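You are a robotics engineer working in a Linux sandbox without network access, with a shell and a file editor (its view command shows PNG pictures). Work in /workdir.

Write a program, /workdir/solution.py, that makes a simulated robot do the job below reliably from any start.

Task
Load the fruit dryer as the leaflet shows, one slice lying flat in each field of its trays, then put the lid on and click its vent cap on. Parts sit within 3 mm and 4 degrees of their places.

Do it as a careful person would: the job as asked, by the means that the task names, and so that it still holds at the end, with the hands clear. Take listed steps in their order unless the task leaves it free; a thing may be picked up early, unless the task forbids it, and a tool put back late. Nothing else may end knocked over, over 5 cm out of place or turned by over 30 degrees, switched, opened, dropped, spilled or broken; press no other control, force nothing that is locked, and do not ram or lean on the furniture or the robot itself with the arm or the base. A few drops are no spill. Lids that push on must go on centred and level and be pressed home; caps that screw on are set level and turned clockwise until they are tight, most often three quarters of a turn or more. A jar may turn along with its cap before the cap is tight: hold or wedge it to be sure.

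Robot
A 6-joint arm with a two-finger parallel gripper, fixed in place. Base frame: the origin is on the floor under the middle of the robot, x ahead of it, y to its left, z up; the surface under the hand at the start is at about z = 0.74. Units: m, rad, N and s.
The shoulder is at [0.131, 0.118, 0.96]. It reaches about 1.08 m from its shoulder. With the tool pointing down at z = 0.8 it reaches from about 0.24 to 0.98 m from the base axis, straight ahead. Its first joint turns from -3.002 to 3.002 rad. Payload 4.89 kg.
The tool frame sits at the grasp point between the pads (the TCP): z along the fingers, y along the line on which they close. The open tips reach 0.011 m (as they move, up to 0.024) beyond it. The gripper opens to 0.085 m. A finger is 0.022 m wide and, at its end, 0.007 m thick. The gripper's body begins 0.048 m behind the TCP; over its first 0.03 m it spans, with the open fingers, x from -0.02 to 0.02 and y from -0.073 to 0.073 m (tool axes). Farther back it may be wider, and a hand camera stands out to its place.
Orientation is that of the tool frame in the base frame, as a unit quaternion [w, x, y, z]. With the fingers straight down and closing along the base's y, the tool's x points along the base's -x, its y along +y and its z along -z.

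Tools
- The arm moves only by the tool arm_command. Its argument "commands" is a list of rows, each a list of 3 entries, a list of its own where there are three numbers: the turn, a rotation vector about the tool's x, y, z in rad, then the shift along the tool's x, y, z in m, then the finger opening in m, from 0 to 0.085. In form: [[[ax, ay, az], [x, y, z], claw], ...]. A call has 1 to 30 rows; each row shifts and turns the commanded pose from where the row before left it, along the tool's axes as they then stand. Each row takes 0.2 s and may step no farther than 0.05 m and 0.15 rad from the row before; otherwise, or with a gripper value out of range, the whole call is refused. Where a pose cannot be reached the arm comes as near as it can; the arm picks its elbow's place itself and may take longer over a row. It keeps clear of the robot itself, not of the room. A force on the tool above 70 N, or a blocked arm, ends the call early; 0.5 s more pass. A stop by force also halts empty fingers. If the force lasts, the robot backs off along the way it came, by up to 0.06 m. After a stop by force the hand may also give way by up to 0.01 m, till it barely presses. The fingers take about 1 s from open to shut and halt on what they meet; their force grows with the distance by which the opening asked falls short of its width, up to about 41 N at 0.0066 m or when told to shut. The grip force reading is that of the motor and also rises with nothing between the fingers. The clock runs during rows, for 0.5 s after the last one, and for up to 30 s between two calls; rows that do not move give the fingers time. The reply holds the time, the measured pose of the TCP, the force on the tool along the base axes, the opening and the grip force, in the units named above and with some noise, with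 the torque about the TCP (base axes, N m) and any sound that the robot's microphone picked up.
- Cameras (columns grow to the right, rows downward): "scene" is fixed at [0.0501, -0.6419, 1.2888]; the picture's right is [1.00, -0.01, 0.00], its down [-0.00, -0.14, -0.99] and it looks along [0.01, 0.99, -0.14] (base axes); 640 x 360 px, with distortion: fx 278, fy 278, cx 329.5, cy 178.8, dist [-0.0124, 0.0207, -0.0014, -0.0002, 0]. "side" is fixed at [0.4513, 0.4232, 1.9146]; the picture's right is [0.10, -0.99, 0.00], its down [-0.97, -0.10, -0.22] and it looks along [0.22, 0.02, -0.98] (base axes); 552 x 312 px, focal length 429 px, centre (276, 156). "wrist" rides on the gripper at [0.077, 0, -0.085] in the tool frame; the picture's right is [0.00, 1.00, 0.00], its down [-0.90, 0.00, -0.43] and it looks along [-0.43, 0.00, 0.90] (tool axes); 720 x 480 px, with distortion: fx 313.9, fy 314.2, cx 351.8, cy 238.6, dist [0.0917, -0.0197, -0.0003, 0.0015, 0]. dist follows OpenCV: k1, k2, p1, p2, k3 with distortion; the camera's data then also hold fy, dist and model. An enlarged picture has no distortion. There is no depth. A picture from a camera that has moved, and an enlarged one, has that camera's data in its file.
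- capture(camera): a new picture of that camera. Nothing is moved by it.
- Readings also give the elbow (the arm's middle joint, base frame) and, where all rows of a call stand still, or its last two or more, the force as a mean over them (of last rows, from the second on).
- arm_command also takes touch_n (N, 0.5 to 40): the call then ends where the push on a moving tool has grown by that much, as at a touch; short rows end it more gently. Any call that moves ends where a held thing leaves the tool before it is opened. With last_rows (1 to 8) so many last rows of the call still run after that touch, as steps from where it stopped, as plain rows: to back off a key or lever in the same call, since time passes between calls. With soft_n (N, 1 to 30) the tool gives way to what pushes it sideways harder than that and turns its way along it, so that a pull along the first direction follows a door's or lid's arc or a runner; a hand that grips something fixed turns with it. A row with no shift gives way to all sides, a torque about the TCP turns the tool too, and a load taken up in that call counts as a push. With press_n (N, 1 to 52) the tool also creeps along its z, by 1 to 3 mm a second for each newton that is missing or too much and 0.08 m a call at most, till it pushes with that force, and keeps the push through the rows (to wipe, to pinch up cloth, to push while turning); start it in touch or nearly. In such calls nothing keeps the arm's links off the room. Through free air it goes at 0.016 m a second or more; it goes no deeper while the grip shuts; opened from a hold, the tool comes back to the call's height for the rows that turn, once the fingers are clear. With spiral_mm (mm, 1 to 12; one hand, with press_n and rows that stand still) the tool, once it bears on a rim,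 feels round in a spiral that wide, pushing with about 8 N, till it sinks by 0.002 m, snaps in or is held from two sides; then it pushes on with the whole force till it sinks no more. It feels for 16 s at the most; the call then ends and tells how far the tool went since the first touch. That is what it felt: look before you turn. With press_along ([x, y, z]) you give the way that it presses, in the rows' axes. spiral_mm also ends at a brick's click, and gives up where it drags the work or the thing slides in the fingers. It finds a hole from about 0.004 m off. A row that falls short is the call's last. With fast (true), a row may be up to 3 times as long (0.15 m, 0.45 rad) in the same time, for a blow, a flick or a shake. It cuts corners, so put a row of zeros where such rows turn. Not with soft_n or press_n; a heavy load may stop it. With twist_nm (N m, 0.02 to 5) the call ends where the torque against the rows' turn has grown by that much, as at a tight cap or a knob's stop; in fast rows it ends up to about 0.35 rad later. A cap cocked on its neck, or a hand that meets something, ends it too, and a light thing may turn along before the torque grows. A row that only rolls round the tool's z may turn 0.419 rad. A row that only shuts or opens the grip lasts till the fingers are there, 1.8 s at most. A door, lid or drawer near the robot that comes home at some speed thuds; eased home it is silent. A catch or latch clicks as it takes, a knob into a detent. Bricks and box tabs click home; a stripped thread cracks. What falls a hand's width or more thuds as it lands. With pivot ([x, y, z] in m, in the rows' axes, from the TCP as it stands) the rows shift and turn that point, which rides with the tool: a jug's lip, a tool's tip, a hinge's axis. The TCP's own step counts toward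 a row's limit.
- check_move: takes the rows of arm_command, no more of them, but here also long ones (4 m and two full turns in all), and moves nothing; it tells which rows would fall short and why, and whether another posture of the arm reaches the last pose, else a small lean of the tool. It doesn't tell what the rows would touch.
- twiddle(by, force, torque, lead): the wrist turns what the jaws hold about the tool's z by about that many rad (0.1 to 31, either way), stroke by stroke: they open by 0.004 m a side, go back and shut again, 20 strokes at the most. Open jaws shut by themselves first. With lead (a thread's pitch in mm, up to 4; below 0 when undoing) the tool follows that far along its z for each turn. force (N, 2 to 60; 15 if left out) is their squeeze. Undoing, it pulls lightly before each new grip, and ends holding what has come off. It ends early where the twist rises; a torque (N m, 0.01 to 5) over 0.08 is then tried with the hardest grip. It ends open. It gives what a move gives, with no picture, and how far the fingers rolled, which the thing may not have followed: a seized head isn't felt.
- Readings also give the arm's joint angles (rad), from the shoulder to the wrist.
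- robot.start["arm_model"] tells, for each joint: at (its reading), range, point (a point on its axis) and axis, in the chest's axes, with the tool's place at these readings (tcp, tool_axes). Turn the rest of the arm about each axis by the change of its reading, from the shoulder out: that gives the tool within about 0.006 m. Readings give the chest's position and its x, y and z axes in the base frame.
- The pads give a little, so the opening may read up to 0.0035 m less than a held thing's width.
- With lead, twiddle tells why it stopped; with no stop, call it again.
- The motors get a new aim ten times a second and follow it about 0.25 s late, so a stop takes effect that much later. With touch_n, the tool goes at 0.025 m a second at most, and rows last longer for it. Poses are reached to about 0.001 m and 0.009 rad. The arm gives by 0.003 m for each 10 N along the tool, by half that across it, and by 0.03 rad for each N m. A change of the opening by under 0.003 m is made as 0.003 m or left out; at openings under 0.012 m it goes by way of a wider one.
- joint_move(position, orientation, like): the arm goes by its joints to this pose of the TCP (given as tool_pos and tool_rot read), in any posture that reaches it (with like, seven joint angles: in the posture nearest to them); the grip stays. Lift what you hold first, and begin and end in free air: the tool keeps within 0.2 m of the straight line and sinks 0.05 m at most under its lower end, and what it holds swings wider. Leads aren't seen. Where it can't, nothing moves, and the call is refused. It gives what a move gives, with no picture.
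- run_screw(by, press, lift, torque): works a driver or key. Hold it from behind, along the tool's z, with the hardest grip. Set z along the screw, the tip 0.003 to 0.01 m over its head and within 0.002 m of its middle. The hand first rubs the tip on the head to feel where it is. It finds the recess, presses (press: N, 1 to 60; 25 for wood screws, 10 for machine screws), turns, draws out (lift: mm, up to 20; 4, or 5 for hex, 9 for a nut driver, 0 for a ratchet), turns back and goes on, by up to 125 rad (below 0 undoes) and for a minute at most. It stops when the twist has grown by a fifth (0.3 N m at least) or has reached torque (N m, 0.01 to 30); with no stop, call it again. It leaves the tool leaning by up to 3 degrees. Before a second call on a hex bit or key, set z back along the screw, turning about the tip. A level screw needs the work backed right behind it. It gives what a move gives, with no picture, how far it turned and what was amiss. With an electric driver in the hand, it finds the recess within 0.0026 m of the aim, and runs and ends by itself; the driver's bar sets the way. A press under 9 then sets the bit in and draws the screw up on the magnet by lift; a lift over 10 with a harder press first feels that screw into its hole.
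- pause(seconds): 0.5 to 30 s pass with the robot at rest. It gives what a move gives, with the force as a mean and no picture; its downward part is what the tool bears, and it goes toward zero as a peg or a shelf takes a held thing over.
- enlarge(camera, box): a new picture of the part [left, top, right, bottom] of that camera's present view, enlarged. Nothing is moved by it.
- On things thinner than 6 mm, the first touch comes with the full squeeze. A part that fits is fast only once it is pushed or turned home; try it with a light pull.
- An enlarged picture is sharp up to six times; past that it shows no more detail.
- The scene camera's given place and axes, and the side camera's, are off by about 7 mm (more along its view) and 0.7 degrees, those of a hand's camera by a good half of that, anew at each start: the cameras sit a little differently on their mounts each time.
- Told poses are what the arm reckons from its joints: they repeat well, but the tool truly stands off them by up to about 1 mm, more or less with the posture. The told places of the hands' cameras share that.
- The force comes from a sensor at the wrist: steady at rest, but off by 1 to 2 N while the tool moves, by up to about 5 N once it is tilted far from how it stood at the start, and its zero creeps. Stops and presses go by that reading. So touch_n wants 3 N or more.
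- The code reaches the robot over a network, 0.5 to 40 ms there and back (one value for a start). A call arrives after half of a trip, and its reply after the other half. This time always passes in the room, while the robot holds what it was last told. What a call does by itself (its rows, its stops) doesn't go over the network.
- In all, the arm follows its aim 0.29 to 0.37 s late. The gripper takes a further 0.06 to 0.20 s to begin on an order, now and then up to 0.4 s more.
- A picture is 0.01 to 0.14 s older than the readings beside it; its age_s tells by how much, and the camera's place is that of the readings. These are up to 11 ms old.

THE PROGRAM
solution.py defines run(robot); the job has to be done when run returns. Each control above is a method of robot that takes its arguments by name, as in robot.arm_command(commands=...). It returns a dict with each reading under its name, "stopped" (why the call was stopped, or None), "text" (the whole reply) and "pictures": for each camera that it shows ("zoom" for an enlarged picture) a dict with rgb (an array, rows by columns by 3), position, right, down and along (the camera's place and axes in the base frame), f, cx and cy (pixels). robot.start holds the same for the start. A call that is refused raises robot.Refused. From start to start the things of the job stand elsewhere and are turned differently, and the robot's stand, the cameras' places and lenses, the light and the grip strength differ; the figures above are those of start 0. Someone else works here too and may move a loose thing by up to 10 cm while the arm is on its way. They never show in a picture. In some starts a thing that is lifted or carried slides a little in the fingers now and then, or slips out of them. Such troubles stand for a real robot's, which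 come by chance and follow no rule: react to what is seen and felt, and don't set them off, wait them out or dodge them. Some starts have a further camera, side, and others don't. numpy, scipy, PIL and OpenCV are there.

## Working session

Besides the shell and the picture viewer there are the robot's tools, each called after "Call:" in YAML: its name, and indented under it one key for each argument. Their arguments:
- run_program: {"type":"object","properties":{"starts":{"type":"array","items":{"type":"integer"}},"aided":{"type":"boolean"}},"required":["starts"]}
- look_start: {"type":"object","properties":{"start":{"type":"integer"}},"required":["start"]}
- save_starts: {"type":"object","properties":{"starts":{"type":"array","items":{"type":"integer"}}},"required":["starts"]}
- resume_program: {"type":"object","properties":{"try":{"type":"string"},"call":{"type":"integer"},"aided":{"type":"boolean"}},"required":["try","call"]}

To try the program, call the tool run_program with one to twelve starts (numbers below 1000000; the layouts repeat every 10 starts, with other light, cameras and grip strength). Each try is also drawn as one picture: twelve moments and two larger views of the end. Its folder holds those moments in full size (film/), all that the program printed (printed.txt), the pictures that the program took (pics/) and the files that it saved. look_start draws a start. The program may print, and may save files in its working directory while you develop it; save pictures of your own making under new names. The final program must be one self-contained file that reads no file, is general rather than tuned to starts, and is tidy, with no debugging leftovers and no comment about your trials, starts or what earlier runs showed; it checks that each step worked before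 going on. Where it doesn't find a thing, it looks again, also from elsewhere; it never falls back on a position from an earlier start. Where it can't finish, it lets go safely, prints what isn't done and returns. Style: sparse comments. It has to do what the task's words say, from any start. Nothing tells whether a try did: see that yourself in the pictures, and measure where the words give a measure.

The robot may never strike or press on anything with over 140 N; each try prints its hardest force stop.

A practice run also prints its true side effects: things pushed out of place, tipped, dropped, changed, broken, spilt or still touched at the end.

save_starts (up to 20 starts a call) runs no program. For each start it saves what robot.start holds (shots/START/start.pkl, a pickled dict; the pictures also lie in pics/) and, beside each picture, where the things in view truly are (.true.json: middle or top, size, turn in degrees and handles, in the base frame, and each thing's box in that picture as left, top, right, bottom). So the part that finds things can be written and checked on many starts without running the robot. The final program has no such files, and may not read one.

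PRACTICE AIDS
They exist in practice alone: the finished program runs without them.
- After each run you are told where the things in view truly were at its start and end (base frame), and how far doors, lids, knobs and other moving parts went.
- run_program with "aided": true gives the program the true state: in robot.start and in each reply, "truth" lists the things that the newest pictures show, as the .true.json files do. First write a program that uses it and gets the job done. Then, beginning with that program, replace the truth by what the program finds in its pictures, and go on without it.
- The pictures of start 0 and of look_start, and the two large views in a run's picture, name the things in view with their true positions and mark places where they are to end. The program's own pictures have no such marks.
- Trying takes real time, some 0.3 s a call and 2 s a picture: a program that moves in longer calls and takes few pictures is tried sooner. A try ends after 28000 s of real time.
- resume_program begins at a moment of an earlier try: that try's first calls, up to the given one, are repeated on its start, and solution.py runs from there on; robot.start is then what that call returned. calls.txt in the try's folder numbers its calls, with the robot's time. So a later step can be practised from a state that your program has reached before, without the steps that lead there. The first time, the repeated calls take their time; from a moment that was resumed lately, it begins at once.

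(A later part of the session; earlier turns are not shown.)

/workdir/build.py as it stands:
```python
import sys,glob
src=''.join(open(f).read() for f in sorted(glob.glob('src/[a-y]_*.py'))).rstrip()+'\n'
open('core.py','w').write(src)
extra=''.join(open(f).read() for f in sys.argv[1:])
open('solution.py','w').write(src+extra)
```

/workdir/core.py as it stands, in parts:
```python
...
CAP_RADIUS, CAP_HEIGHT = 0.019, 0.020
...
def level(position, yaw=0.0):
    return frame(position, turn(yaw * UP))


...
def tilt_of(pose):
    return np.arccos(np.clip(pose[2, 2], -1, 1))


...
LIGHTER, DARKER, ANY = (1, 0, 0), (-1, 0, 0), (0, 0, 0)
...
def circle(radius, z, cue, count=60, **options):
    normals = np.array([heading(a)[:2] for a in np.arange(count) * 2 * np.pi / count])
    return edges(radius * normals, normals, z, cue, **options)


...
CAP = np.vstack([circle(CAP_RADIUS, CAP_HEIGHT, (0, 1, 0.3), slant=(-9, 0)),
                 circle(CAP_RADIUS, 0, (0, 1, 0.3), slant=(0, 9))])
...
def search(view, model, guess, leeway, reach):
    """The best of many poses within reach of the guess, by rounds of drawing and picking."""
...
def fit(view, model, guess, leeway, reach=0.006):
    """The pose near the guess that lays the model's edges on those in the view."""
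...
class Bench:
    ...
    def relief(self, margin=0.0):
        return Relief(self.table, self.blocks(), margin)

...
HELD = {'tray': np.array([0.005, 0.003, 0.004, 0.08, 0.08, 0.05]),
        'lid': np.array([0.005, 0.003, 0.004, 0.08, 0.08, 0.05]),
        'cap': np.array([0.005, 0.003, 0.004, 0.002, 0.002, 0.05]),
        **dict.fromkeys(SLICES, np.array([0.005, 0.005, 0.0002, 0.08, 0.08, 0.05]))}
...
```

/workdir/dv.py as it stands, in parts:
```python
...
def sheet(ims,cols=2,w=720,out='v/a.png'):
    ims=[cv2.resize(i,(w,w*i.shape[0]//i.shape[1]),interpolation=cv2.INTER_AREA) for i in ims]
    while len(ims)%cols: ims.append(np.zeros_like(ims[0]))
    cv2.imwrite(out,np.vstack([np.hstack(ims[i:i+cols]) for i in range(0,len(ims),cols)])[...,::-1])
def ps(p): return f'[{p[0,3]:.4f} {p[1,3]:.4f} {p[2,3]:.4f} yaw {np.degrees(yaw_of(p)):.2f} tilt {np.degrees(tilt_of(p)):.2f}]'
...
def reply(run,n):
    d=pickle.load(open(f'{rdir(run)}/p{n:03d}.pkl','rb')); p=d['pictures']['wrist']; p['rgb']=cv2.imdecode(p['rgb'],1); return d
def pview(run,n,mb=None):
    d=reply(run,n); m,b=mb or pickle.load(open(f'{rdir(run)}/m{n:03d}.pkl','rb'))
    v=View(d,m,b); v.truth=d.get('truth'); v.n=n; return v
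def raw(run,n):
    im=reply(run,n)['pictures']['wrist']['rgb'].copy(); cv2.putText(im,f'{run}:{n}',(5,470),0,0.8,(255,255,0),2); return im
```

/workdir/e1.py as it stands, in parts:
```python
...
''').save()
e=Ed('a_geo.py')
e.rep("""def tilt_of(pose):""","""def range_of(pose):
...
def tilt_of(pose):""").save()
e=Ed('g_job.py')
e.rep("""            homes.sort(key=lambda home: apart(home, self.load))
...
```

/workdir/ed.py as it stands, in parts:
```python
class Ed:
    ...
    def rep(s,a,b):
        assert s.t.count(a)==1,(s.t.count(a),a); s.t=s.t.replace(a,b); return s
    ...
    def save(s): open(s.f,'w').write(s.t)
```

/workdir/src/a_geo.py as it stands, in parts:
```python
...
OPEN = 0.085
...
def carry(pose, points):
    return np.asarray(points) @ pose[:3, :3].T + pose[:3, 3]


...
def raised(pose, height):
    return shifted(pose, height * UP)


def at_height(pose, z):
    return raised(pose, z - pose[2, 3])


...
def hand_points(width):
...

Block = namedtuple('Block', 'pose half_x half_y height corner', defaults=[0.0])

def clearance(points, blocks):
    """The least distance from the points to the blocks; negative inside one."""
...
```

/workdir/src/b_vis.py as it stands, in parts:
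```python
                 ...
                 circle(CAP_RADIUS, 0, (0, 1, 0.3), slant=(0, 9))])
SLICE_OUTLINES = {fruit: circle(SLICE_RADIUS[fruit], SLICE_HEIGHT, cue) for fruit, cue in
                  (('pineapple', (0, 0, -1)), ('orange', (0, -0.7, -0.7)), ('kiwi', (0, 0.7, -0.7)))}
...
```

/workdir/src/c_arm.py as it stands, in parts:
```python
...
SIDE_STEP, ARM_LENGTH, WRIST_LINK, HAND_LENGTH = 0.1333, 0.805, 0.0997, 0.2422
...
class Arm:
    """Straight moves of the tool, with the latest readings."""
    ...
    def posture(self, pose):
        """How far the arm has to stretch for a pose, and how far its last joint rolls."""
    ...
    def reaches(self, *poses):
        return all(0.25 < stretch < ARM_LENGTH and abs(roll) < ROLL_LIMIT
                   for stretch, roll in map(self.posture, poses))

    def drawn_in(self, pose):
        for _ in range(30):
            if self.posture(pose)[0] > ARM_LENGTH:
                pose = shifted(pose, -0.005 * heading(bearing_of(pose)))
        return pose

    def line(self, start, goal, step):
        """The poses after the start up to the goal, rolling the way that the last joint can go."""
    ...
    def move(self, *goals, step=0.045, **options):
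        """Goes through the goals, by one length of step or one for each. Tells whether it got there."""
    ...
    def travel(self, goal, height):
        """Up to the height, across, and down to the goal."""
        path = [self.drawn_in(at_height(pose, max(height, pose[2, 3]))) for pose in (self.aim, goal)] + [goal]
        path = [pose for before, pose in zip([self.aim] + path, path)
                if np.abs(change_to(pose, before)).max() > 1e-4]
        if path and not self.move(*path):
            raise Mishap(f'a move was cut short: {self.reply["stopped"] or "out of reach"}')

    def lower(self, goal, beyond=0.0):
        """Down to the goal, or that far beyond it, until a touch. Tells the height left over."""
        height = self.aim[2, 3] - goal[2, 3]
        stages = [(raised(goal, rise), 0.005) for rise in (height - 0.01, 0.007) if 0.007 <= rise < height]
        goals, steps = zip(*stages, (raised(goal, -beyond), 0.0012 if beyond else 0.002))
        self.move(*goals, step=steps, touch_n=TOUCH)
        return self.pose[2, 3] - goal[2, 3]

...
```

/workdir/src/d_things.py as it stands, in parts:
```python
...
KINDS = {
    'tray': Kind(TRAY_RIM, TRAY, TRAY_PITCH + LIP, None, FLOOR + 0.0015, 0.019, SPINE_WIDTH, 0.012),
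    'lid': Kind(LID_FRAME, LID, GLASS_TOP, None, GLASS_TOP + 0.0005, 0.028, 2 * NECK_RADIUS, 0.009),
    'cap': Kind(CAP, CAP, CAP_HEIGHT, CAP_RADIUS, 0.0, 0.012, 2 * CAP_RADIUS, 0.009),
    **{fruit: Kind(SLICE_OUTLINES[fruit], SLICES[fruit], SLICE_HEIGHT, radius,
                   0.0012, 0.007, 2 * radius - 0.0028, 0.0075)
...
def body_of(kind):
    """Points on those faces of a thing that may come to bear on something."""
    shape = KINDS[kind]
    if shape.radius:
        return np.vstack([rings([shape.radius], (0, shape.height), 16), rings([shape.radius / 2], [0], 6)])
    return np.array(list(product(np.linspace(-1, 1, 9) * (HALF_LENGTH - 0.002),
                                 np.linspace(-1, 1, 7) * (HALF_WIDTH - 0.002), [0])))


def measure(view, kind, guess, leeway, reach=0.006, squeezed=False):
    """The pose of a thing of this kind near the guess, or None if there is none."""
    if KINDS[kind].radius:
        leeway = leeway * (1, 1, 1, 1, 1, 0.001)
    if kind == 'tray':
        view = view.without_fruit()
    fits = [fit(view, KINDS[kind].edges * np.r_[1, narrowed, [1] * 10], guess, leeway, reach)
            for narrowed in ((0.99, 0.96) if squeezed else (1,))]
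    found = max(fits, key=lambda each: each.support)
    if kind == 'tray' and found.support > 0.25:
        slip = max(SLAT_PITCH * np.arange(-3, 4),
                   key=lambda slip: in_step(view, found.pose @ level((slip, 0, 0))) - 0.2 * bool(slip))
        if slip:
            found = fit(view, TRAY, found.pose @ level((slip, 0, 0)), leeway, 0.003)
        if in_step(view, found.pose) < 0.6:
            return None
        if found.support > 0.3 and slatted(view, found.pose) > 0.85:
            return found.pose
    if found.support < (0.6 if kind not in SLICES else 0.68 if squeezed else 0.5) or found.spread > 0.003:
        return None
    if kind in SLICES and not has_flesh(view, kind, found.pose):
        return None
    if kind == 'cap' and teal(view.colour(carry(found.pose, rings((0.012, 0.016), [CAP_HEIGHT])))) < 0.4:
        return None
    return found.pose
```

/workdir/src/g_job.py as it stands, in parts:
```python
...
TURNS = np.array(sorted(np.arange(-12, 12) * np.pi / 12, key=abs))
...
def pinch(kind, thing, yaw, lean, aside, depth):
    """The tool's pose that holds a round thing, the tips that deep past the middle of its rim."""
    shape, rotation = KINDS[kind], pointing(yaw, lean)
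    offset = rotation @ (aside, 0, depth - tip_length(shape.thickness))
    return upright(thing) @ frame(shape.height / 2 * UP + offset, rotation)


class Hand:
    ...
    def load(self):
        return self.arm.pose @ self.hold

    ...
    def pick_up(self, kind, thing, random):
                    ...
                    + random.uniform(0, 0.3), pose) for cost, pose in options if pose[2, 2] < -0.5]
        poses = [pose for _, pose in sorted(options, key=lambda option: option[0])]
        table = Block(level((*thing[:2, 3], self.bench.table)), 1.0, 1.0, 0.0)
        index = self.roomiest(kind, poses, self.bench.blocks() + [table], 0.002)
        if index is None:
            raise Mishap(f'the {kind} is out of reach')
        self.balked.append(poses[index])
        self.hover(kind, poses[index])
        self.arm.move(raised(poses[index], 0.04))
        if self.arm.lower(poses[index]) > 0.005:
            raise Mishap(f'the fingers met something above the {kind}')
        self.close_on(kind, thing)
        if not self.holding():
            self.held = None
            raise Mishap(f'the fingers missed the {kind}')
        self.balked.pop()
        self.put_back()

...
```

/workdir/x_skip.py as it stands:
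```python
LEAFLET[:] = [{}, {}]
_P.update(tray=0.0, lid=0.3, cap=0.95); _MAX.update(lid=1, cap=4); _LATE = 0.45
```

```bash
cd /workdir; grep -n "DROP\|HUNT\|! \(take\|pick_up\|put_back\|find_stray\|put_cap\)\|> pick_up\|passed its" runs/025_start13/log.txt | cut -c1-170; echo; grep -n "DROP\|HUNT\|! \(take\|pick_up\|put_back\|find_stray\)\|> pick_up" runs/025_start15/log.txt | cut -c1-150
```

```text
453:      DROP cap 18 30
460:  ! put_cap Mishap('the cap does not lie in the fingers as it should')
479:    HUNT cap [34, 35, 36, 37] [0.6003 0.6759 0.7390 y-161.7 t1.6] 1.6324446476116061 marks [[0.75, 0.72, 0.72, 0.72], [0.7, 0.83, 0.9, 0.91]] truth  cpu 6
511:      DROP cap 17 30
518:  ! put_cap Mishap('the cap does not lie in the fingers as it should')
536:    HUNT cap [42, 43, 44, 45] [0.6525 0.6029 0.7393 y-41.6 t4.5] 1.658099852472901 marks [[0.67, 0.73, 0.73, 0.74], [0.86, 0.94, 0.93, 0.97]] truth  cpu 6
556:    ! take Mishap('the cap is not where it was')
557:  ! put_cap Mishap('the cap is not where it was')
574:    HUNT cap [48, 49, 50, 51] [0.7418 0.6249 0.7396 y130.0 t2.3] 1.3649935618538498 marks [[0.38, 0.74, 0.72, 0.73], [0.51, 0.79, 0.46, 0.86]] truth  cpu 6
606:      DROP cap 15 21
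613:  ! put_cap Mishap('the cap does not lie in the fingers as it should')
631:    HUNT cap [56, 57, 58, 59] [0.7562 0.5774 0.7413 y125.1 t64.3] 0.17947598964701317 marks [[0.0, 0.14, 0.46, 0.18], [0.0, -0.36, 0.69, -0.65]] truth  cpu 6
642:    HUNT cap [60, 61, 62, 63, 64] [0.7521 0.5889 0.7591 y22.8 t178.3] 0.43076802153190286 marks [[-0.07, 0.0, 0.37, 0.72, 0.0], [-0.35, 0.0, 0.06, 0.77, 0.0]] truth  
651:    HUNT cap [65, 66, 67, 68] [0.7498 0.5891 0.7614 y154.9 t178.4] 0.8587656766332274 marks [[-0.07, 0.55, 0.7, 0.64], [-0.58, 0.63, 0.65, 0.77]] truth  cpu 5
655:  > pick_up  cap [0.7498 0.5891 0.7614 y154.9 t178.4] 
657:  ! pick_up Mishap('a move was cut short: out of reach')
672:    HUNT cap [69, 70, 71, 72] [0.7498 0.5893 0.7602 y-90.8 t174.3] 0.6224288971577867 marks [[0.0, 0.27, 0.71, 0.51], [0.0, -0.5, 0.89, 0.26]] truth  cpu 6
676:  > pick_up  cap [0.7498 0.5893 0.7602 y-90.8 t174.3] 
678:  ! pick_up Mishap('a move was cut short: out of reach')
693:    HUNT cap [73, 74, 75, 76] [0.7574 0.5846 0.7455 y101.8 t58.8] 0.6367799826569424 marks [[-0.02, 0.36, 0.59, 0.53], [-0.32, -0.22, 0.88, 0.33]] truth  cpu 7
697:  > pick_up  cap [0.7574 0.5846 0.7455 y101.8 t58.8] 
699:  ! pick_up Mishap('a move was cut short: out of reach')
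714:    HUNT cap [77, 78, 79, 80] [0.7497 0.5896 0.7605 y43.4 t171.5] 0.5979839200178829 marks [[0.0, 0.17, 0.71, 0.42], [0.0, -0.5, 0.93, 0.08]] truth  cpu 7
718:  > pick_up  cap [0.7497 0.5896 0.7605 y43.4 t171.5] 
720:  ! pick_up Mishap('a move was cut short: out of reach')
735:    HUNT cap [81, 82, 83, 84] [0.7502 0.5891 0.7610 y-136.3 t179.4] 0.7460450907772782 marks [[0.06, 0.49, 0.71, 0.63], [-0.5, 0.11, 0.62, 0.67]] truth  cpu 7
739:  > pick_up  cap [0.7502 0.5891 0.7610 y-136.3 t179.4] 
741:  ! pick_up Mishap('a move was cut short: out of reach')
756:    HUNT cap [85, 86, 87, 88] [0.7497 0.5896 0.7601 y-83.6 t171.2] 0.6728651255961253 marks [[0.0, 0.24, 0.7, 0.47], [0.0, -0.38, 0.9, 0.39]] truth  cpu 7
760:  > pick_up  cap [0.7497 0.5896 0.7601 y-83.6 t171.2] 
762:  ! pick_up Mishap('a move was cut short: out of reach')
777:    HUNT cap [89, 90, 91, 92] [0.7501 0.5888 0.7611 y58.6 t179.6] 0.8120173614693362 marks [[-0.02, 0.5, 0.71, 0.6], [-0.61, 0.58, 0.58, 0.71]] truth  cpu 7
781:  > pick_up  cap [0.7501 0.5888 0.7611 y58.6 t179.6] 
783:  ! pick_up Mishap('a move was cut short: out of reach')
798:    HUNT cap [93, 94, 95, 96] [0.7567 0.5841 0.7457 y122.0 t58.7] 0.6680254749625324 marks [[0.02, 0.3, 0.59, 0.54], [-0.15, -0.21, 0.83, 0.35]] truth  cpu 6
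802:  > pick_up  cap [0.7567 0.5841 0.7457 y122.0 t58.7] 
804:  ! pick_up Mishap('a move was cut short: out of reach')
819:    HUNT cap [97, 98, 99, 100] [0.7563 0.5835 0.7459 y-110.3 t57.7] 0.7227777864334667 marks [[-0.02, 0.46, 0.59, 0.59], [-0.39, 0.05, 0.84, 0.34]] truth  cpu 6
823:  > pick_up  cap [0.7563 0.5835 0.7459 y-110.3 t57.7] 
825:  ! pick_up Mishap('a move was cut short: out of reach')
840:    HUNT cap [101, 102, 103, 104] [0.7574 0.5843 0.7464 y-36.3 t59.8] 0.8055186277839961 marks [[-0.02, 0.57, 0.57, 0.62], [-0.38, 0.18, 0.87, 0.41]] truth  cpu 6
844:  > pick_up  cap [0.7574 0.5843 0.7464 y-36.3 t59.8] 
846:  ! pick_up Mishap('a move was cut short: out of reach')
861:    HUNT cap [105, 106, 107, 108] [0.7513 0.5811 0.7476 y-27.0 t62.6] 0.6149884449669368 marks [[0.01, 0.26, 0.46, 0.54], [-0.06, -0.09, 0.73, 0.44]] truth  cpu 5
865:  > pick_up  cap [0.7513 0.5811 0.7476 y-27.0 t62.6] 
875:  ! pick_up Mishap('the fingers missed the cap')
892:    HUNT cap [109, 110, 111, 112] [0.7765 0.5854 0.7573 y42.8 t70.1] 0.5122406874819757 marks [[0.0, 0.22, 0.63, 0.33], [0.0, -0.41, 0.58, 0.23]] truth  cpu 5
896:  > pick_up  cap [0.7765 0.5854 0.7573 y42.8 t70.1] 
906:  ! pick_up Mishap('the fingers missed the cap')
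923:    HUNT cap [113, 114, 115, 116] [0.7961 0.5915 0.7608 y-32.9 t179.7] 0.9210734004687137 marks [[0.03, 0.55, 0.7, 0.67], [-0.51, 0.63, 0.57, 0.79]] truth  cpu 6
927:  > pick_up  cap [0.7961 0.5915 0.7608 y-32.9 t179.7] 
928:    #321 t674.7 n28 [0.7779, 0.6002, 0.8536] F [-0.2, -0.6, 0.4] w 0.0559 0.0 stops so far: 1, the hardest at 70 N stopped in row 28: the force on the tool passed its
929:  ! pick_up Mishap('a move was cut short: stopped in row 28: the force on the tool passed its limit at 70 N (the readings are from after the stop); the commanded pose
930:! recover Mishap('a move was cut short: stopped in row 28: the force on the tool passed its limit at 70 N (the readings are from after the stop); the commanded pose i
945:    HUNT cap [117, 118, 119, 120] [0.7958 0.5914 0.7605 y10.7 t176.4] 0.4458225817499077 marks [[0.0, 0.2, 0.71, 0.26], [0.0, -0.49, 0.81, -0.26]] truth  cpu 5
956:    HUNT cap [121, 122, 123, 124, 125] [0.7898 0.5921 0.7645 y-74.0 t163.4] 0.30814542297203695 marks [[0.01, 0.0, 0.0, 0.69, 0.0], [-0.26, 0.0, 0.0, 0.92, 0.0]] trut
965:    HUNT cap [126, 127, 128, 129] [0.7957 0.5919 0.7595 y128.1 t171.7] 0.5246412199091259 marks [[0.0, 0.21, 0.72, 0.38], [0.0, -0.39, 0.87, 0.07]] truth  cpu 7
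969:  > pick_up  cap [0.7957 0.5919 0.7595 y128.1 t171.7] 
971:  ! pick_up Mishap('a move was cut short: out of reach')
986:    HUNT cap [130, 131, 132, 133] [0.7915 0.6049 0.7499 y-174.6 t86.3] 0.5886647453406946 marks [[0.0, 0.35, 0.42, 0.41], [0.0, -0.16, 0.32, 0.07]] truth  cpu 7
990:  > pick_up  cap [0.7915 0.6049 0.7499 y-174.6 t86.3] 
995:  ! pick_up Mishap('the fingers met something above the cap')
1012:    HUNT cap [134, 135, 136, 137] [0.7957 0.5915 0.7603 y-70.1 t175.5] 0.6866917936109231 marks [[0.0, 0.28, 0.71, 0.41], [0.0, -0.16, 0.84, 0.2]] truth  cpu 6
1016:  > pick_up  cap [0.7957 0.5915 0.7603 y-70.1 t175.5] 
1018:  ! pick_up Mishap('a move was cut short: out of reach')
1033:    HUNT cap [138, 139, 140, 141] [0.7965 0.5918 0.7608 y-85.3 t178.3] 0.7424919351106197 marks [[0.0, 0.42, 0.71, 0.53], [0.0, 0.11, 0.65, 0.42]] truth  cpu 7
1037:  > pick_up  cap [0.7965 0.5918 0.7608 y-85.3 t178.3] 
1042:  ! pick_up Mishap('the fingers met something above the cap')
1058:    HUNT cap [142, 143, 144, 145] [0.7961 0.5913 0.7606 y93.2 t176.3] 0.7311246592901895 marks [[0.0, 0.32, 0.71, 0.46], [0.0, -0.06, 0.64, 0.36]] truth  cpu 5
1062:  > pick_up  cap [0.7961 0.5913 0.7606 y93.2 t176.3] 
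1064:  ! pick_up Mishap('a move was cut short: out of reach')

435:    ! take Mishap('the cap is not where it was')
453:    HUNT cap [32, 33, 34, 35] [0.6035 0.9254 0.7410 y6.5 t1.0] 1.4935711693475107 marks [[0.74, 0.73, 0.74, 0.73], [0.49, 0.8, 0.64, 0.79]] truth 
482:    ! take Mishap('the cap does not lie in the fingers as it should')
497:  ! find_stray Mishap('a move was cut short: out of reach')
586:    ! take Mishap('the cap is hard to reach')
599:  ! find_stray Mishap('a move was cut short: out of reach')
675:    ! take Mishap('the cap is hard to reach')
684:  ! find_stray Mishap('a move was cut short: out of reach')
760:    ! take Mishap('the cap is hard to reach')
769:  ! find_stray Mishap('a move was cut short: out of reach')
850:    ! take Mishap('the cap is hard to reach')
859:  ! find_stray Mishap('a move was cut short: out of reach')
937:    ! take Mishap('the cap is hard to reach')
950:  ! find_stray Mishap('a move was cut short: out of reach')
1025:    ! take Mishap('the cap is hard to reach')
1038:  ! find_stray Mishap('a move was cut short: out of reach')
1114:    ! take Mishap('the cap is hard to reach')
1127:  ! find_stray Mishap('a move was cut short: out of reach')
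1204:    ! take Mishap('the cap is hard to reach')
1220:    HUNT cap [97, 98, 99, 100] [0.6037 0.9254 0.7407 y-120.0 t1.2] 1.487279716623508 marks [[0.74, 0.73, 0.74, 0.73], [0.55, 0.87, 0.6, 0.83]] tr
1224:  > pick_up  cap [0.6037 0.9254 0.7407 y-120.0 t1.2] 
1252:    HUNT cap [101, 102, 103, 104] [0.5650 0.6937 0.7411 y-21.8 t4.4] 1.686049285269839 marks [[0.74, 0.74, 0.72, 0.74], [0.9, 0.94, 0.89, 0.95]] 
1284:      DROP cap 23 30
1309:    HUNT cap [109, 110, 111, 112] [0.6633 0.5949 0.7407 y-170.6 t5.5] 1.2404387869662952 marks [[0.22, 0.73, 0.7, 0.73], [-0.39, 0.88, 0.9, 0.94]
1341:      DROP cap 16 18
1366:    HUNT cap [117, 118, 119, 120] [0.7561 0.4521 0.8735 y145.3 t2.1] 1.5848890178206652 marks [[0.48, 0.56, 0.53, 0.63], [0.66, 1.02, 0.91, 1.01]
1368:  > pick_up  cap [0.7561 0.4521 0.8735 y145.3 t2.1] 
```

```bash
cd /workdir; sed -n '655,662p;676,679p;697,700p;920,934p' runs/025_start13/log.txt | cut -c1-330; echo; sed -n '420,500p' runs/025_start15/log.txt | grep -v "fit V" | cut -c1-300; cat runs/025_start13/calls.txt | sed -n '200,204p' | cut -c1-300
```

```text
  > pick_up  cap [0.7498 0.5891 0.7614 y154.9 t178.4] 
    #177 t340.1 n21 [0.7301, 0.5798, 1.0276] F [0.0, -0.4, 0.2] w 0.0559 0.1 out of reach, approached as far as the arm can: row 2 (row 2: joint 3 at its end (1 is at the shoulder); short
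  ! pick_up Mishap('a move was cut short: out of reach')
! recover Mishap('a move was cut short: out of reach')
> let_go 
  #178 t341.2 n2 [0.718, 0.5704, 1.027] F [0.2, -0.6, -0.4] w 0.0559 0.0
  #179 t342.4 n1 [0.7181, 0.5703, 1.0272] F [0.1, -0.7, -0.4] w 0.0848 0.0
> recover  cap [0.7498 0.5891 0.7614 y154.9 t178.4]
  > pick_up  cap [0.7498 0.5893 0.7602 y-90.8 t174.3] 
    #188 t365.9 n19 [0.7315, 0.5741, 1.0229] F [0.2, -0.9, -0.1] w 0.0559 0.1 out of reach, approached as far as the arm can: row 3 (row 3: joint 3 at its end (1 is at the shoulder); short
  ! pick_up Mishap('a move was cut short: out of reach')
! recover Mishap('a move was cut short: out of reach')
  > pick_up  cap [0.7574 0.5846 0.7455 y101.8 t58.8] 
    #199 t390.0 n20 [0.7291, 0.5775, 1.0199] F [-0.1, -1.0, 0.2] w 0.0559 0.0 out of reach, approached as far as the arm can: row 3 (row 3: joint 3 at its end (1 is at the shoulder); short
  ! pick_up Mishap('a move was cut short: out of reach')
! recover Mishap('a move was cut short: out of reach')
    #318 PIC 115
    #319 t662.1 n12 [0.7433, 0.5701, 1.0357] F [-0.5, -0.1, -0.8] w 0.0848 0.0
    #320 PIC 116
    HUNT cap [113, 114, 115, 116] [0.7961 0.5915 0.7608 y-32.9 t179.7] 0.9210734004687137 marks [[0.03, 0.55, 0.7, 0.67], [-0.51, 0.63, 0.57, 0.79]] truth  cpu 6
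  < find_stray = [0.7961 0.5915 0.7608 y-32.9 t179.7]
  > lies_free  cap [0.7961 0.5915 0.7608 y-32.9 t179.7]
  < lies_free = False
  > pick_up  cap [0.7961 0.5915 0.7608 y-32.9 t179.7] 
    #321 t674.7 n28 [0.7779, 0.6002, 0.8536] F [-0.2, -0.6, 0.4] w 0.0559 0.0 stops so far: 1, the hardest at 70 N stopped in row 28: the force on the tool passed its limit at 70 N (the readings are from after the stop); the 
  ! pick_up Mishap('a move was cut short: stopped in row 28: the force on the tool passed its limit at 70 N (the readings are from after the stop); the commanded pose is now the measured one')
! recover Mishap('a move was cut short: stopped in row 28: the force on the tool passed its limit at 70 N (the readings are from after the stop); the commanded pose is now the measured one')
> let_go 
  #322 t675.8 n1 [0.7775, 0.6015, 0.8535] F [1.6, 2.9, -0.8] w 0.0601 0.0 stops so far: 1, the hardest at 70 N
  #323 t677.5 n5 [0.7783, 0.5999, 0.9415] F [0.7, -1.7, -1.5] w 0.0608 0.0 stops so far: 1, the hardest at 70 N
  #324 t678.7 n1 [0.7783, 0.5999, 0.9415] F [0.6, -1.9, -1.4] w 0.0848 0.0 stops so far: 1, the hardest at 70 N

  #79 t135.8 n2 [0.7947, 0.4253, 1.0393] F [0.4, 0.0, -0.1] w 0.0853 0.1
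  #80 PIC 30
  > follow_stack  V30
  < follow_stack = True
< view_stack = V30
> close_vent  V30
  > put_cap 
    > next_loose  cap
    < next_loose = [0.6210 0.8746 0.7412 y-0.0 t0.0]
    > take  cap [0.6210 0.8746 0.7412 y-0.0 t0.0] ((0.9534 0.0000) (0.6916 0.0000) (1.2152 0.0000))
      #81 t142.2 n28 [0.617, 0.8652, 0.8162] F [-0.8, 2.5, 0.8] w 0.0564 0.0
      #82 PIC 31
    ! take Mishap('the cap is not where it was')
  ! put_cap Mishap('the cap is not where it was')
! close_vent Mishap('the cap is not where it was')
> let_go 
  #83 t143.2 n1 [0.6169, 0.8652, 0.8162] F [-1.0, 2.2, 0.9] w 0.0612 0.0
  #84 t145.3 n7 [0.6116, 0.8574, 0.9422] F [-0.6, 1.5, 0.6] w 0.0612 0.2
  #85 t146.5 n1 [0.6115, 0.8574, 0.9424] F [-0.6, 2.0, 0.8] w 0.0853 0.1
> recover  cap [0.6210 0.8746 0.7412 y-0.0 t0.0]
  > find_stray  cap [0.6210 0.8746 0.7412 y-0.0 t0.0]
    #86 t153.1 n30 [0.6401, 0.7231, 0.9472] F [0.0, 1.6, -0.8] w 0.0853 0.1
    #87 t157.2 n17 [0.6554, 0.6461, 0.95] F [0.6, 1.8, -0.8] w 0.0853 0.0
    #88 PIC 32
    #89 t160.1 n11 [0.5772, 0.8039, 1.026] F [0.0, 0.8, 0.6] w 0.0853 0.0
    #90 PIC 33
    #91 t162.9 n11 [0.3979, 0.836, 0.9499] F [0.3, 1.9, 1.9] w 0.0853 0.0
    #92 PIC 34
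    #93 t165.8 n11 [0.5784, 0.8039, 1.0261] F [-0.7, 1.7, 0.7] w 0.0853 0.1
    #94 PIC 35
    HUNT cap [32, 33, 34, 35] [0.6035 0.9254 0.7410 y6.5 t1.0] 1.4935711693475107 marks [[0.74, 0.73, 0.74, 0.73], [0.49, 0.8, 0.64, 0.79]] truth  cpu 6
  < find_stray = [0.6035 0.9254 0.7410 y6.5 t1.0]
  > lies_free  cap [0.6035 0.9254 0.7410 y6.5 t1.0]
  < lies_free = True
> view_stack 
  #95 t174.7 n11 [0.7949, 0.4269, 1.04] F [0.1, 0.7, 0.1] w 0.0853 0.2
  #96 PIC 36
  > follow_stack  V36
  < follow_stack = True
< view_stack = V36
> close_vent  V36
  > put_cap 
    > next_loose  cap
    < next_loose = [0.6035 0.9254 0.7410 y6.5 t0.0]
    > take  cap [0.6035 0.9254 0.7410 y6.5 t0.0] ((0.9929 0.0000) (0.7311 0.0000) (1.2547 0.0000))
      #97 t181.5 n30 [0.5983, 0.9098, 0.8567] F [0.2, 3.1, 1.0] w 0.0564 0.0
      #98 t182.6 n2 [0.5985, 0.9095, 0.8134] F [-0.5, 3.2, 1.1] w 0.0564 0.0
      #99 PIC 37
        #100 t186.1 n14 [0.5985, 0.9085, 0.763] F [-0.3, 3.7, 1.2] w 0.0564 0.1
      < lower  [0.5987 0.9092 0.7632 y71.9 t122.7] 0.0000 = -0.0002
      > close_on  cap [0.6038 0.9248 0.7406 y-108.1 t0.0]
        #101 t187.5 n1 [0.5985, 0.9085, 0.763] F [-0.2, 3.5, 1.4] w 0.0377 43.5
      > check_hold 
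        #102 PIC 38
      ! check_hold Mishap('the cap does not lie in the fingers as it should')
    ! take Mishap('the cap does not lie in the fingers as it should')
  ! put_cap Mishap('the cap does not lie in the fingers as it should')
! close_vent Mishap('the cap does not lie in the fingers as it should')
> let_go 
  #103 t188.6 n1 [0.5985, 0.9085, 0.763] F [-0.3, 3.7, 1.4] w 0.0428 0.1
  #104 t191.2 n10 [0.5988, 0.9093, 0.9425] F [-0.3, 2.9, 1.0] w 0.0428 0.1
  #105 t192.8 n1 [0.5988, 0.9094, 0.9426] F [-0.2, 2.9, 0.5] w 0.0847 0.0
> recover  cap [0.6035 0.9254 0.7410 y6.5 t0.0]
  > find_stray  cap [0.6035 0.9254 0.7410 y6.5 t0.0]
    #106 t199.5 n30 [0.6375, 0.7783, 0.9472] F [0.1, 2.7, -0.3] w 0.0847 0.0
    #107 t203.1 n15 [0.6565, 0.7135, 0.9498] F [0.2, 2.3, -0.6] w 0.0847 0.0
    #108 PIC 39
    #109 t206.0 n11 [0.5374, 0.8458, 1.0157] F [0.2, 1.5, 0.3] w 0.0847 0.1
    #110 PIC 40
    #111 t209.2 n14 [0.3557, 0.8237, 0.9494] F [-0.1, 1.5, 0.8] w 0.0847 0.0 out of reach, approached as far as the arm can: row 12 (row 12: joint 3 at its end (1 is at the shoulder); sho
  ! find_stray Mishap('a move was cut short: out of reach')
! recover Mishap('a move was cut short: out of reach')
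> let_go 
  #112 t210.3 n2 [0.3497, 0.8103, 0.9491] F [0.0, 1.5, 0.8] w 0.0847 0.1
200 391.0 s arm_command
201 392.3 s arm_command
202 395.8 s arm_command
203 395.8 s capture
204 398.9 s arm_command
```

```bash
cd /workdir; sed -n '470,482p' runs/025_start15/log.txt | cut -c1-200;  python - <<'E'
from dv import *
sheet([raw('25/15',37),raw('25/15',38),raw('25/13',115),raw('25/13',116)])
E
```

```text
      #97 t181.5 n30 [0.5983, 0.9098, 0.8567] F [0.2, 3.1, 1.0] w 0.0564 0.0
      #98 t182.6 n2 [0.5985, 0.9095, 0.8134] F [-0.5, 3.2, 1.1] w 0.0564 0.0
      #99 PIC 37
      fit V37 120 [0.6035 0.9254 0.7410 y6.5 t0.0] -> [0.6038 0.9248 0.7406 y6.5 t0.3] sup 0.87 sp 0.13
        #100 t186.1 n14 [0.5985, 0.9085, 0.763] F [-0.3, 3.7, 1.2] w 0.0564 0.1
      < lower  [0.5987 0.9092 0.7632 y71.9 t122.7] 0.0000 = -0.0002
      > close_on  cap [0.6038 0.9248 0.7406 y-108.1 t0.0]
        #101 t187.5 n1 [0.5985, 0.9085, 0.763] F [-0.2, 3.5, 1.4] w 0.0377 43.5
      > check_hold 
        #102 PIC 38
        fit V38 120 [0.6039 0.9248 0.7406 y-108.1 t0.0] -> [0.6057 0.9305 0.7312 y-108.1 t0.0] sup 0.59 sp 0.14
      ! check_hold Mishap('the cap does not lie in the fingers as it should')
    ! take Mishap('the cap does not lie in the fingers as it should')
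```

View /workdir/v/a.png

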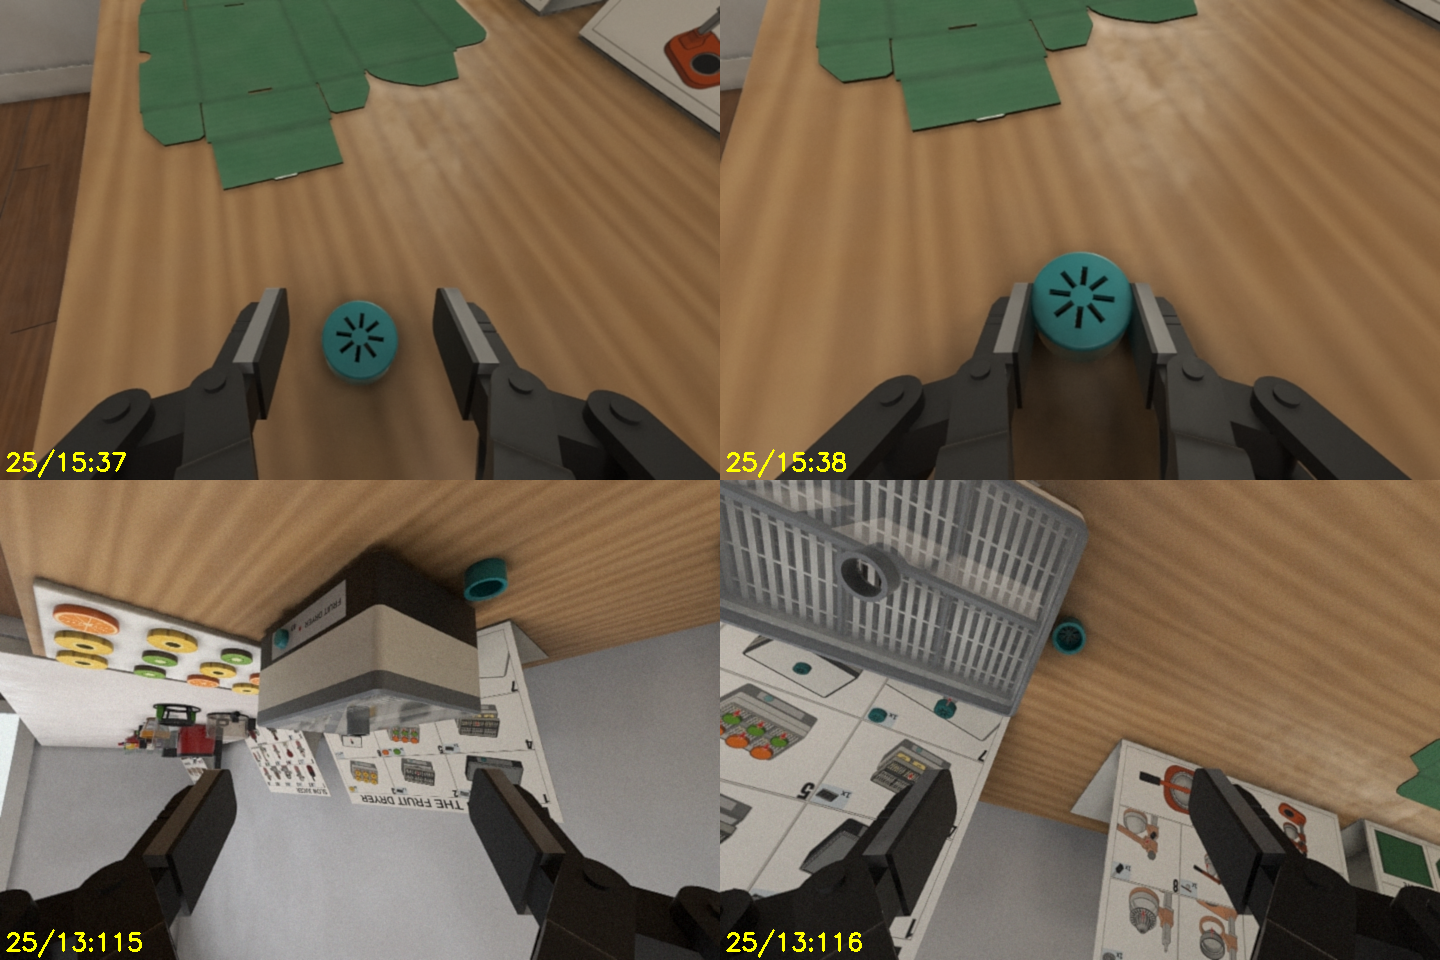

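```bash
cd /workdir; cat > t39.py <<'E'
from dv import *
import re,os
TOP=np.vstack([circle(CAP_RADIUS,CAP_HEIGHT,(0,1,0.3),slant=(-9,0)),circle(CAP_RADIUS-0.0004,CAP_HEIGHT,ANY,slant=(0,9))])
for d in sorted(glob.glob('runs/02[1235]_start*')):
    L=open(d+'/log.txt').read().split('\n'); run=d[5:8]+'/'+d[14:]; k=0
    for i,l in enumerate(L):
        m=re.search(r'fit V(\d+) 120 \[(\S+) (\S+) (\S+) y(\S+) t(\S+)\] -> (.*)',l)
        if m and 'check_hold' in L[i-2] and os.path.exists(f'{d}/m{int(m[1]):03d}.pkl'):
            g=level([float(m[j]) for j in (2,3,4)],0); 
            if float(m[6])>3: continue
            v=pview(run,int(m[1]))
            if abs(reply(run,int(m[1]))['width']-0.038)>0.002: continue
            lw=HELD['cap']*(1,1,1,1,1,0.001)
            a,b=fit(v,CAP,g,lw,0.01),fit(v,TOP,g,lw,0.01)
            k+=1
            if k<4 or a.support<0.7: print(run,m[1],'lean',round(180-np.degrees(tilt_of(v.tool))),((a.pose-g)[:3,3]*1e3).round(1),round(a.support,2),((b.pose-g)[:3,3]*1e3).round(1),round(b.support,2))
E
python t39.py
```

```text
022/0 150 lean 23 [ 0.1  0.2 -0.6] 1.0 [0.9 2.1 4. ] 0.94
022/0 158 lean 0 [ 0.3 -0.7  0.6] 0.96 [ 0.3 -0.7  0.6] 0.95
022/0 208 lean 49 [ 0.9  0.5 -2.5] 0.93 [ 0.5  0.3 -1.3] 0.98
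022/3 130 lean 28 [-0.2  0.2 -0.8] 1.0 [-0.   0.3 -0.3] 1.0
022/3 131 lean 29 [-0.1 -0.1 -0.2] 0.86 [ 0.4 -0.1  0.8] 0.95
022/4 122 lean 29 [-0.7  0.2 -0.4] 1.0 [-0.7  0.2 -0.4] 1.0
022/4 130 lean 3 [-0.1 -0.2  0.3] 1.0 [-0.5 -0.6  0.8] 0.94
022/4 138 lean 0 [-0.   0.2  0.5] 1.0 [-0.8 -0.5  1.4] 1.0
022/9 110 lean 37 [-0.3 -0.1 -0.4] 1.0 [-0.3 -0.1 -0.4] 1.0
022/9 122 lean 14 [-0.5  0.4  0.1] 1.0 [ 4.7  6.6 -4.1] 0.93
022/9 130 lean 0 [-0.4  0.8 -0.4] 1.0 [ 5.2  5.7 -6.7] 0.78
023/12 68 lean 34 [-0.1 -0.  -0.5] 1.0 [-0.1 -0.  -0.5] 1.0
023/12 76 lean 3 [-0.3  0.1  0.6] 0.96 [-0.6 -0.3  1. ] 1.0
023/12 88 lean 0 [ 0.1 -0.   0.2] 0.95 [0.1 0.  0.1] 1.0
023/6 74 lean 34 [ 0.3 -0.2 -0.5] 1.0 [ 0.3 -0.2 -0.5] 1.0
023/6 150 lean 0 [-0.2 -0.6  0.4] 1.0 [-0.5 -0.9  0.7] 0.94
023/6 158 lean 0 [ 0.1 -0.3  0.2] 1.0 [-0.9 -0.5  1.1] 1.0
023/7 52 lean 26 [-0.2  0.4 -0.3] 1.0 [-0.2  0.4 -0.2] 1.0
023/7 82 lean 0 [-0.7  0.4  0.5] 0.96 [-0.5  0.6  0.2] 0.98
023/7 90 lean 0 [-0.6  0.5  0.3] 1.0 [-1.  -0.2  1. ] 1.0
023/9 68 lean 37 [-0.1  0.1 -0.5] 1.0 [-0.1  0.1 -0.5] 1.0
023/9 76 lean 3 [-0.6  0.5  0.2] 1.0 [-1.   0.2  0.6] 1.0
023/9 77 lean 3 [-0.1  0.3 -0.3] 1.0 [ 3.5  2.1 -3.3] 0.98
025/12 32 lean 34 [-0.1  0.  -0.5] 1.0 [-0.1  0.  -0.5] 1.0
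025/12 33 lean 35 [ 0.2 -0.2 -0.3] 1.0 [ 0.2 -0.2 -0.3] 1.0
025/13 32 lean 29 [ 0.4  0.2 -0.3] 1.0 [ 0.4  0.2 -0.3] 1.0
025/13 40 lean 0 [ 0.3 -0.1  0.2] 0.96 [ 0.1 -0.2  0.4] 1.0
025/13 54 lean 23 [-0.8  0.9 -3.5] 0.89 [1.1 0.3 0.8] 1.0
025/15 38 lean 57 [ 1.8  5.6 -9.4] 0.55 [-0.1  1.  -1.1] 1.0
025/15 107 lean 0 [-0.6  0.1  0.2] 0.96 [-1.  -0.3  0.6] 1.0
025/15 115 lean 0 [-0.7  0.   0.4] 1.0 [-0.5 -0.4  0.8] 1.0
025/6 40 lean 34 [ 0.5 -0.4 -0.5] 1.0 [ 0.5 -0.4 -0.5] 1.0
025/6 48 lean 6 [ 0.  -0.3  0.4] 0.96 [-0.7 -1.   1.2] 1.0
025/6 56 lean 11 [-0.5 -0.   0.7] 1.0 [-1.2  0.9  1.5] 1.0
025/7 52 lean 26 [-0.3  0.3 -0.5] 1.0 [-0.2  0.4 -0.3] 1.0
025/7 60 lean 0 [-0.2  0.7  0.2] 1.0 [-0.8 -0.   1.1] 1.0
025/7 92 lean 0 [-0.6  0.3  0.2] 1.0 [-0.5  0.5 -0. ] 1.0
```

```bash
cd /workdir; python - <<'E'
from ed import Ed
e=Ed('b_vis.py')
e.rep("""SLICE_OUTLINES = {""","""CAP_TOP = np.vstack([CAP[CAP[:, 2] > 0], circle(CAP_RADIUS - 0.0004, CAP_HEIGHT, ANY, slant=(0, 9))])
SLICE_OUTLINES = {""")
e.save()
e=Ed('d_things.py')
e.rep("""    found = max(fits, key=lambda each: each.support)
""","""    if kind == 'cap' and fits[0].support < 0.9:
        # Its side may lie in deep shade.
        fits.append(fit(view, CAP_TOP, guess, leeway, reach))
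    found = max(fits, key=lambda each: each.support)
""")
e.save()
e=Ed('c_arm.py')
e.rep("""        path = [self.drawn_in(at_height(pose, max(height, pose[2, 3]))) for pose in (self.aim, goal)] + [goal]
""","""        start, end = (self.drawn_in(raised(pose, max(height - 0.024 - lowest_of(pose), height - pose[2, 3], 0)))
                      for pose in (self.aim, goal))
        detour = [self.drawn_in(pose) for pose in self.line(start, end, 0.06) if self.posture(pose)[0] > ARM_LENGTH]
        path = [start, *detour, end, goal]
""")
e.save()
e=Ed('a_geo.py')
e.rep("""Block = namedtuple(""","""def lowest_of(tool):
    return carry(tool, hand_points(OPEN))[:, 2].min()


Block = namedtuple(""")
e.save()
e=Ed('g_job.py')
e.rep("""        shape = KINDS[kind]
        self.arm.opening = shape.thickness + 2 * shape.play
        self.arm.travel(self.arm.drawn_in(raised(pose, 0.05 if shape.radius else 0.1)), self.bench.cruise)
""","""        arm, shape = self.arm, KINDS[kind]
        arm.opening = shape.thickness + 2 * shape.play
        clear = self.bench.relief(0.004).depth(carry(pose, hand_points(arm.opening))).max() + 0.015
        arm.travel(arm.drawn_in(raised(pose, max(clear, 0.05 if shape.radius else 0.1))), self.bench.cruise)
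""")
e.rep("""        self.arm.move(raised(poses[index], 0.04))
        if self.arm.lower(poses[index]) > 0.005:""","""        if self.arm.lower(poses[index]) > 0.005:""")
e.save()
E
python build.py dbg.py x_drop.py x_skip.py
cat > t40.py <<'E'
from dv import *
class R: start={'chest position':np.array([0,0,0.96]),'tool_pos':[0.6,0.4,1],'tool_rot':[0,0,1,0],'width':0.085}
arm=Arm(R)
for hn in ('h065','h113'):
    h=pickle.load(open(f'runs/025_start13/{hn}.pkl','rb')); B=[Block(*x) for x in h['blocks'][1]][:3]; thing=h['found'][0]
    print(ps(thing),ps(B[0].pose))
    hand=np.vstack([hand_points(0.038),hand_points(0.056)]); out=[]
    table=Block(level((*thing[:2,3],0.74)),1,1,0)
    for yaw,lean,aside,depth in product(TURNS,np.arange(-15,15)*0.2,(0,),(0.007,0.0025)):
        p=pinch('cap',thing,yaw,lean,aside,depth)
        if p[2,2]<-0.5:
            out.append((round(clearance(carry(p,hand),B+[table])*1e3,1),arm.reaches(p),arm.reaches(p,raised(p,0.06)),round(yaw,2),round(lean,1),depth,round(arm.posture(p)[0],3),round(arm.posture(p)[1],2)))
    out.sort(reverse=True); print(len(out)); print([o for o in out if o[2]][:4]); print([o for o in out if o[1]][:3]); print(out[:3])
E
python t40.py | sed 's/np.float64//g'
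```

```text
[0.7498 0.5891 0.7614 yaw 154.90 tilt 178.39] [0.7644 0.4403 0.7394 yaw -90.14 tilt 0.00]
432
[((0.2), True, True, (-1.83), (2.2), 0.0025, (0.794), (-1.65)), ((-2.3), True, True, (-1.83), (2.2), 0.007, (0.794), (-1.65)), ((-5.6), True, True, (1.31), (-2.4), 0.0025, (0.788), (1.46)), ((-5.6), True, True, (-1.83), (2.4), 0.0025, (0.788), (-1.68))]
[((0.2), True, True, (-1.83), (2.2), 0.0025, (0.794), (-1.65)), ((-2.3), True, True, (-1.83), (2.2), 0.007, (0.794), (-1.65)), ((-5.6), True, True, (1.31), (-2.4), 0.0025, (0.788), (1.46))]
[((3.2), False, False, (2.62), (-2.6), 0.0025, (0.932), (2.74)), ((3.0), False, False, (2.36), (-2.6), 0.0025, (0.913), (2.52)), ((2.9), False, False, (2.09), (-2.6), 0.0025, (0.887), (2.28))]
[0.7961 0.5915 0.7608 yaw -32.93 tilt 179.71] [0.7644 0.4403 0.7394 yaw -90.14 tilt 0.00]
432
[((-15.6), True, True, (-0.79), (2.2), 0.0025, (0.776), (-2.23)), ((-17.1), True, True, (-0.79), (2.2), 0.007, (0.777), (-2.24)), ((-19.2), True, True, (2.36), (-2.4), 0.0025, (0.775), (0.97)), ((-19.2), True, True, (-0.79), (2.4), 0.0025, (0.775), (-2.17))]
[((-15.6), True, True, (-0.79), (2.2), 0.0025, (0.776), (-2.23)), ((-17.1), True, True, (-0.79), (2.2), 0.007, (0.777), (-2.24)), ((-19.2), True, True, (2.36), (-2.4), 0.0025, (0.775), (0.97))]
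[((2.9), False, False, (-2.09), (-2.6), 0.0025, (0.985), (2.86)), ((2.9), False, False, (-2.36), (-2.6), 0.0025, (0.971), (2.65)), ((2.8), False, False, (-2.62), (-2.6), 0.0025, (0.949), (2.43))]
```

```bash
cd /workdir; sed -i 's/^_P = .*/_P = dict(pineapple=0.2, orange=0.2, kiwi=0.2, tray=0.1, lid=0.1, cap=0.5)/' x_drop.py; python build.py dbg.py x_drop.py
```

```text
(no output)
```

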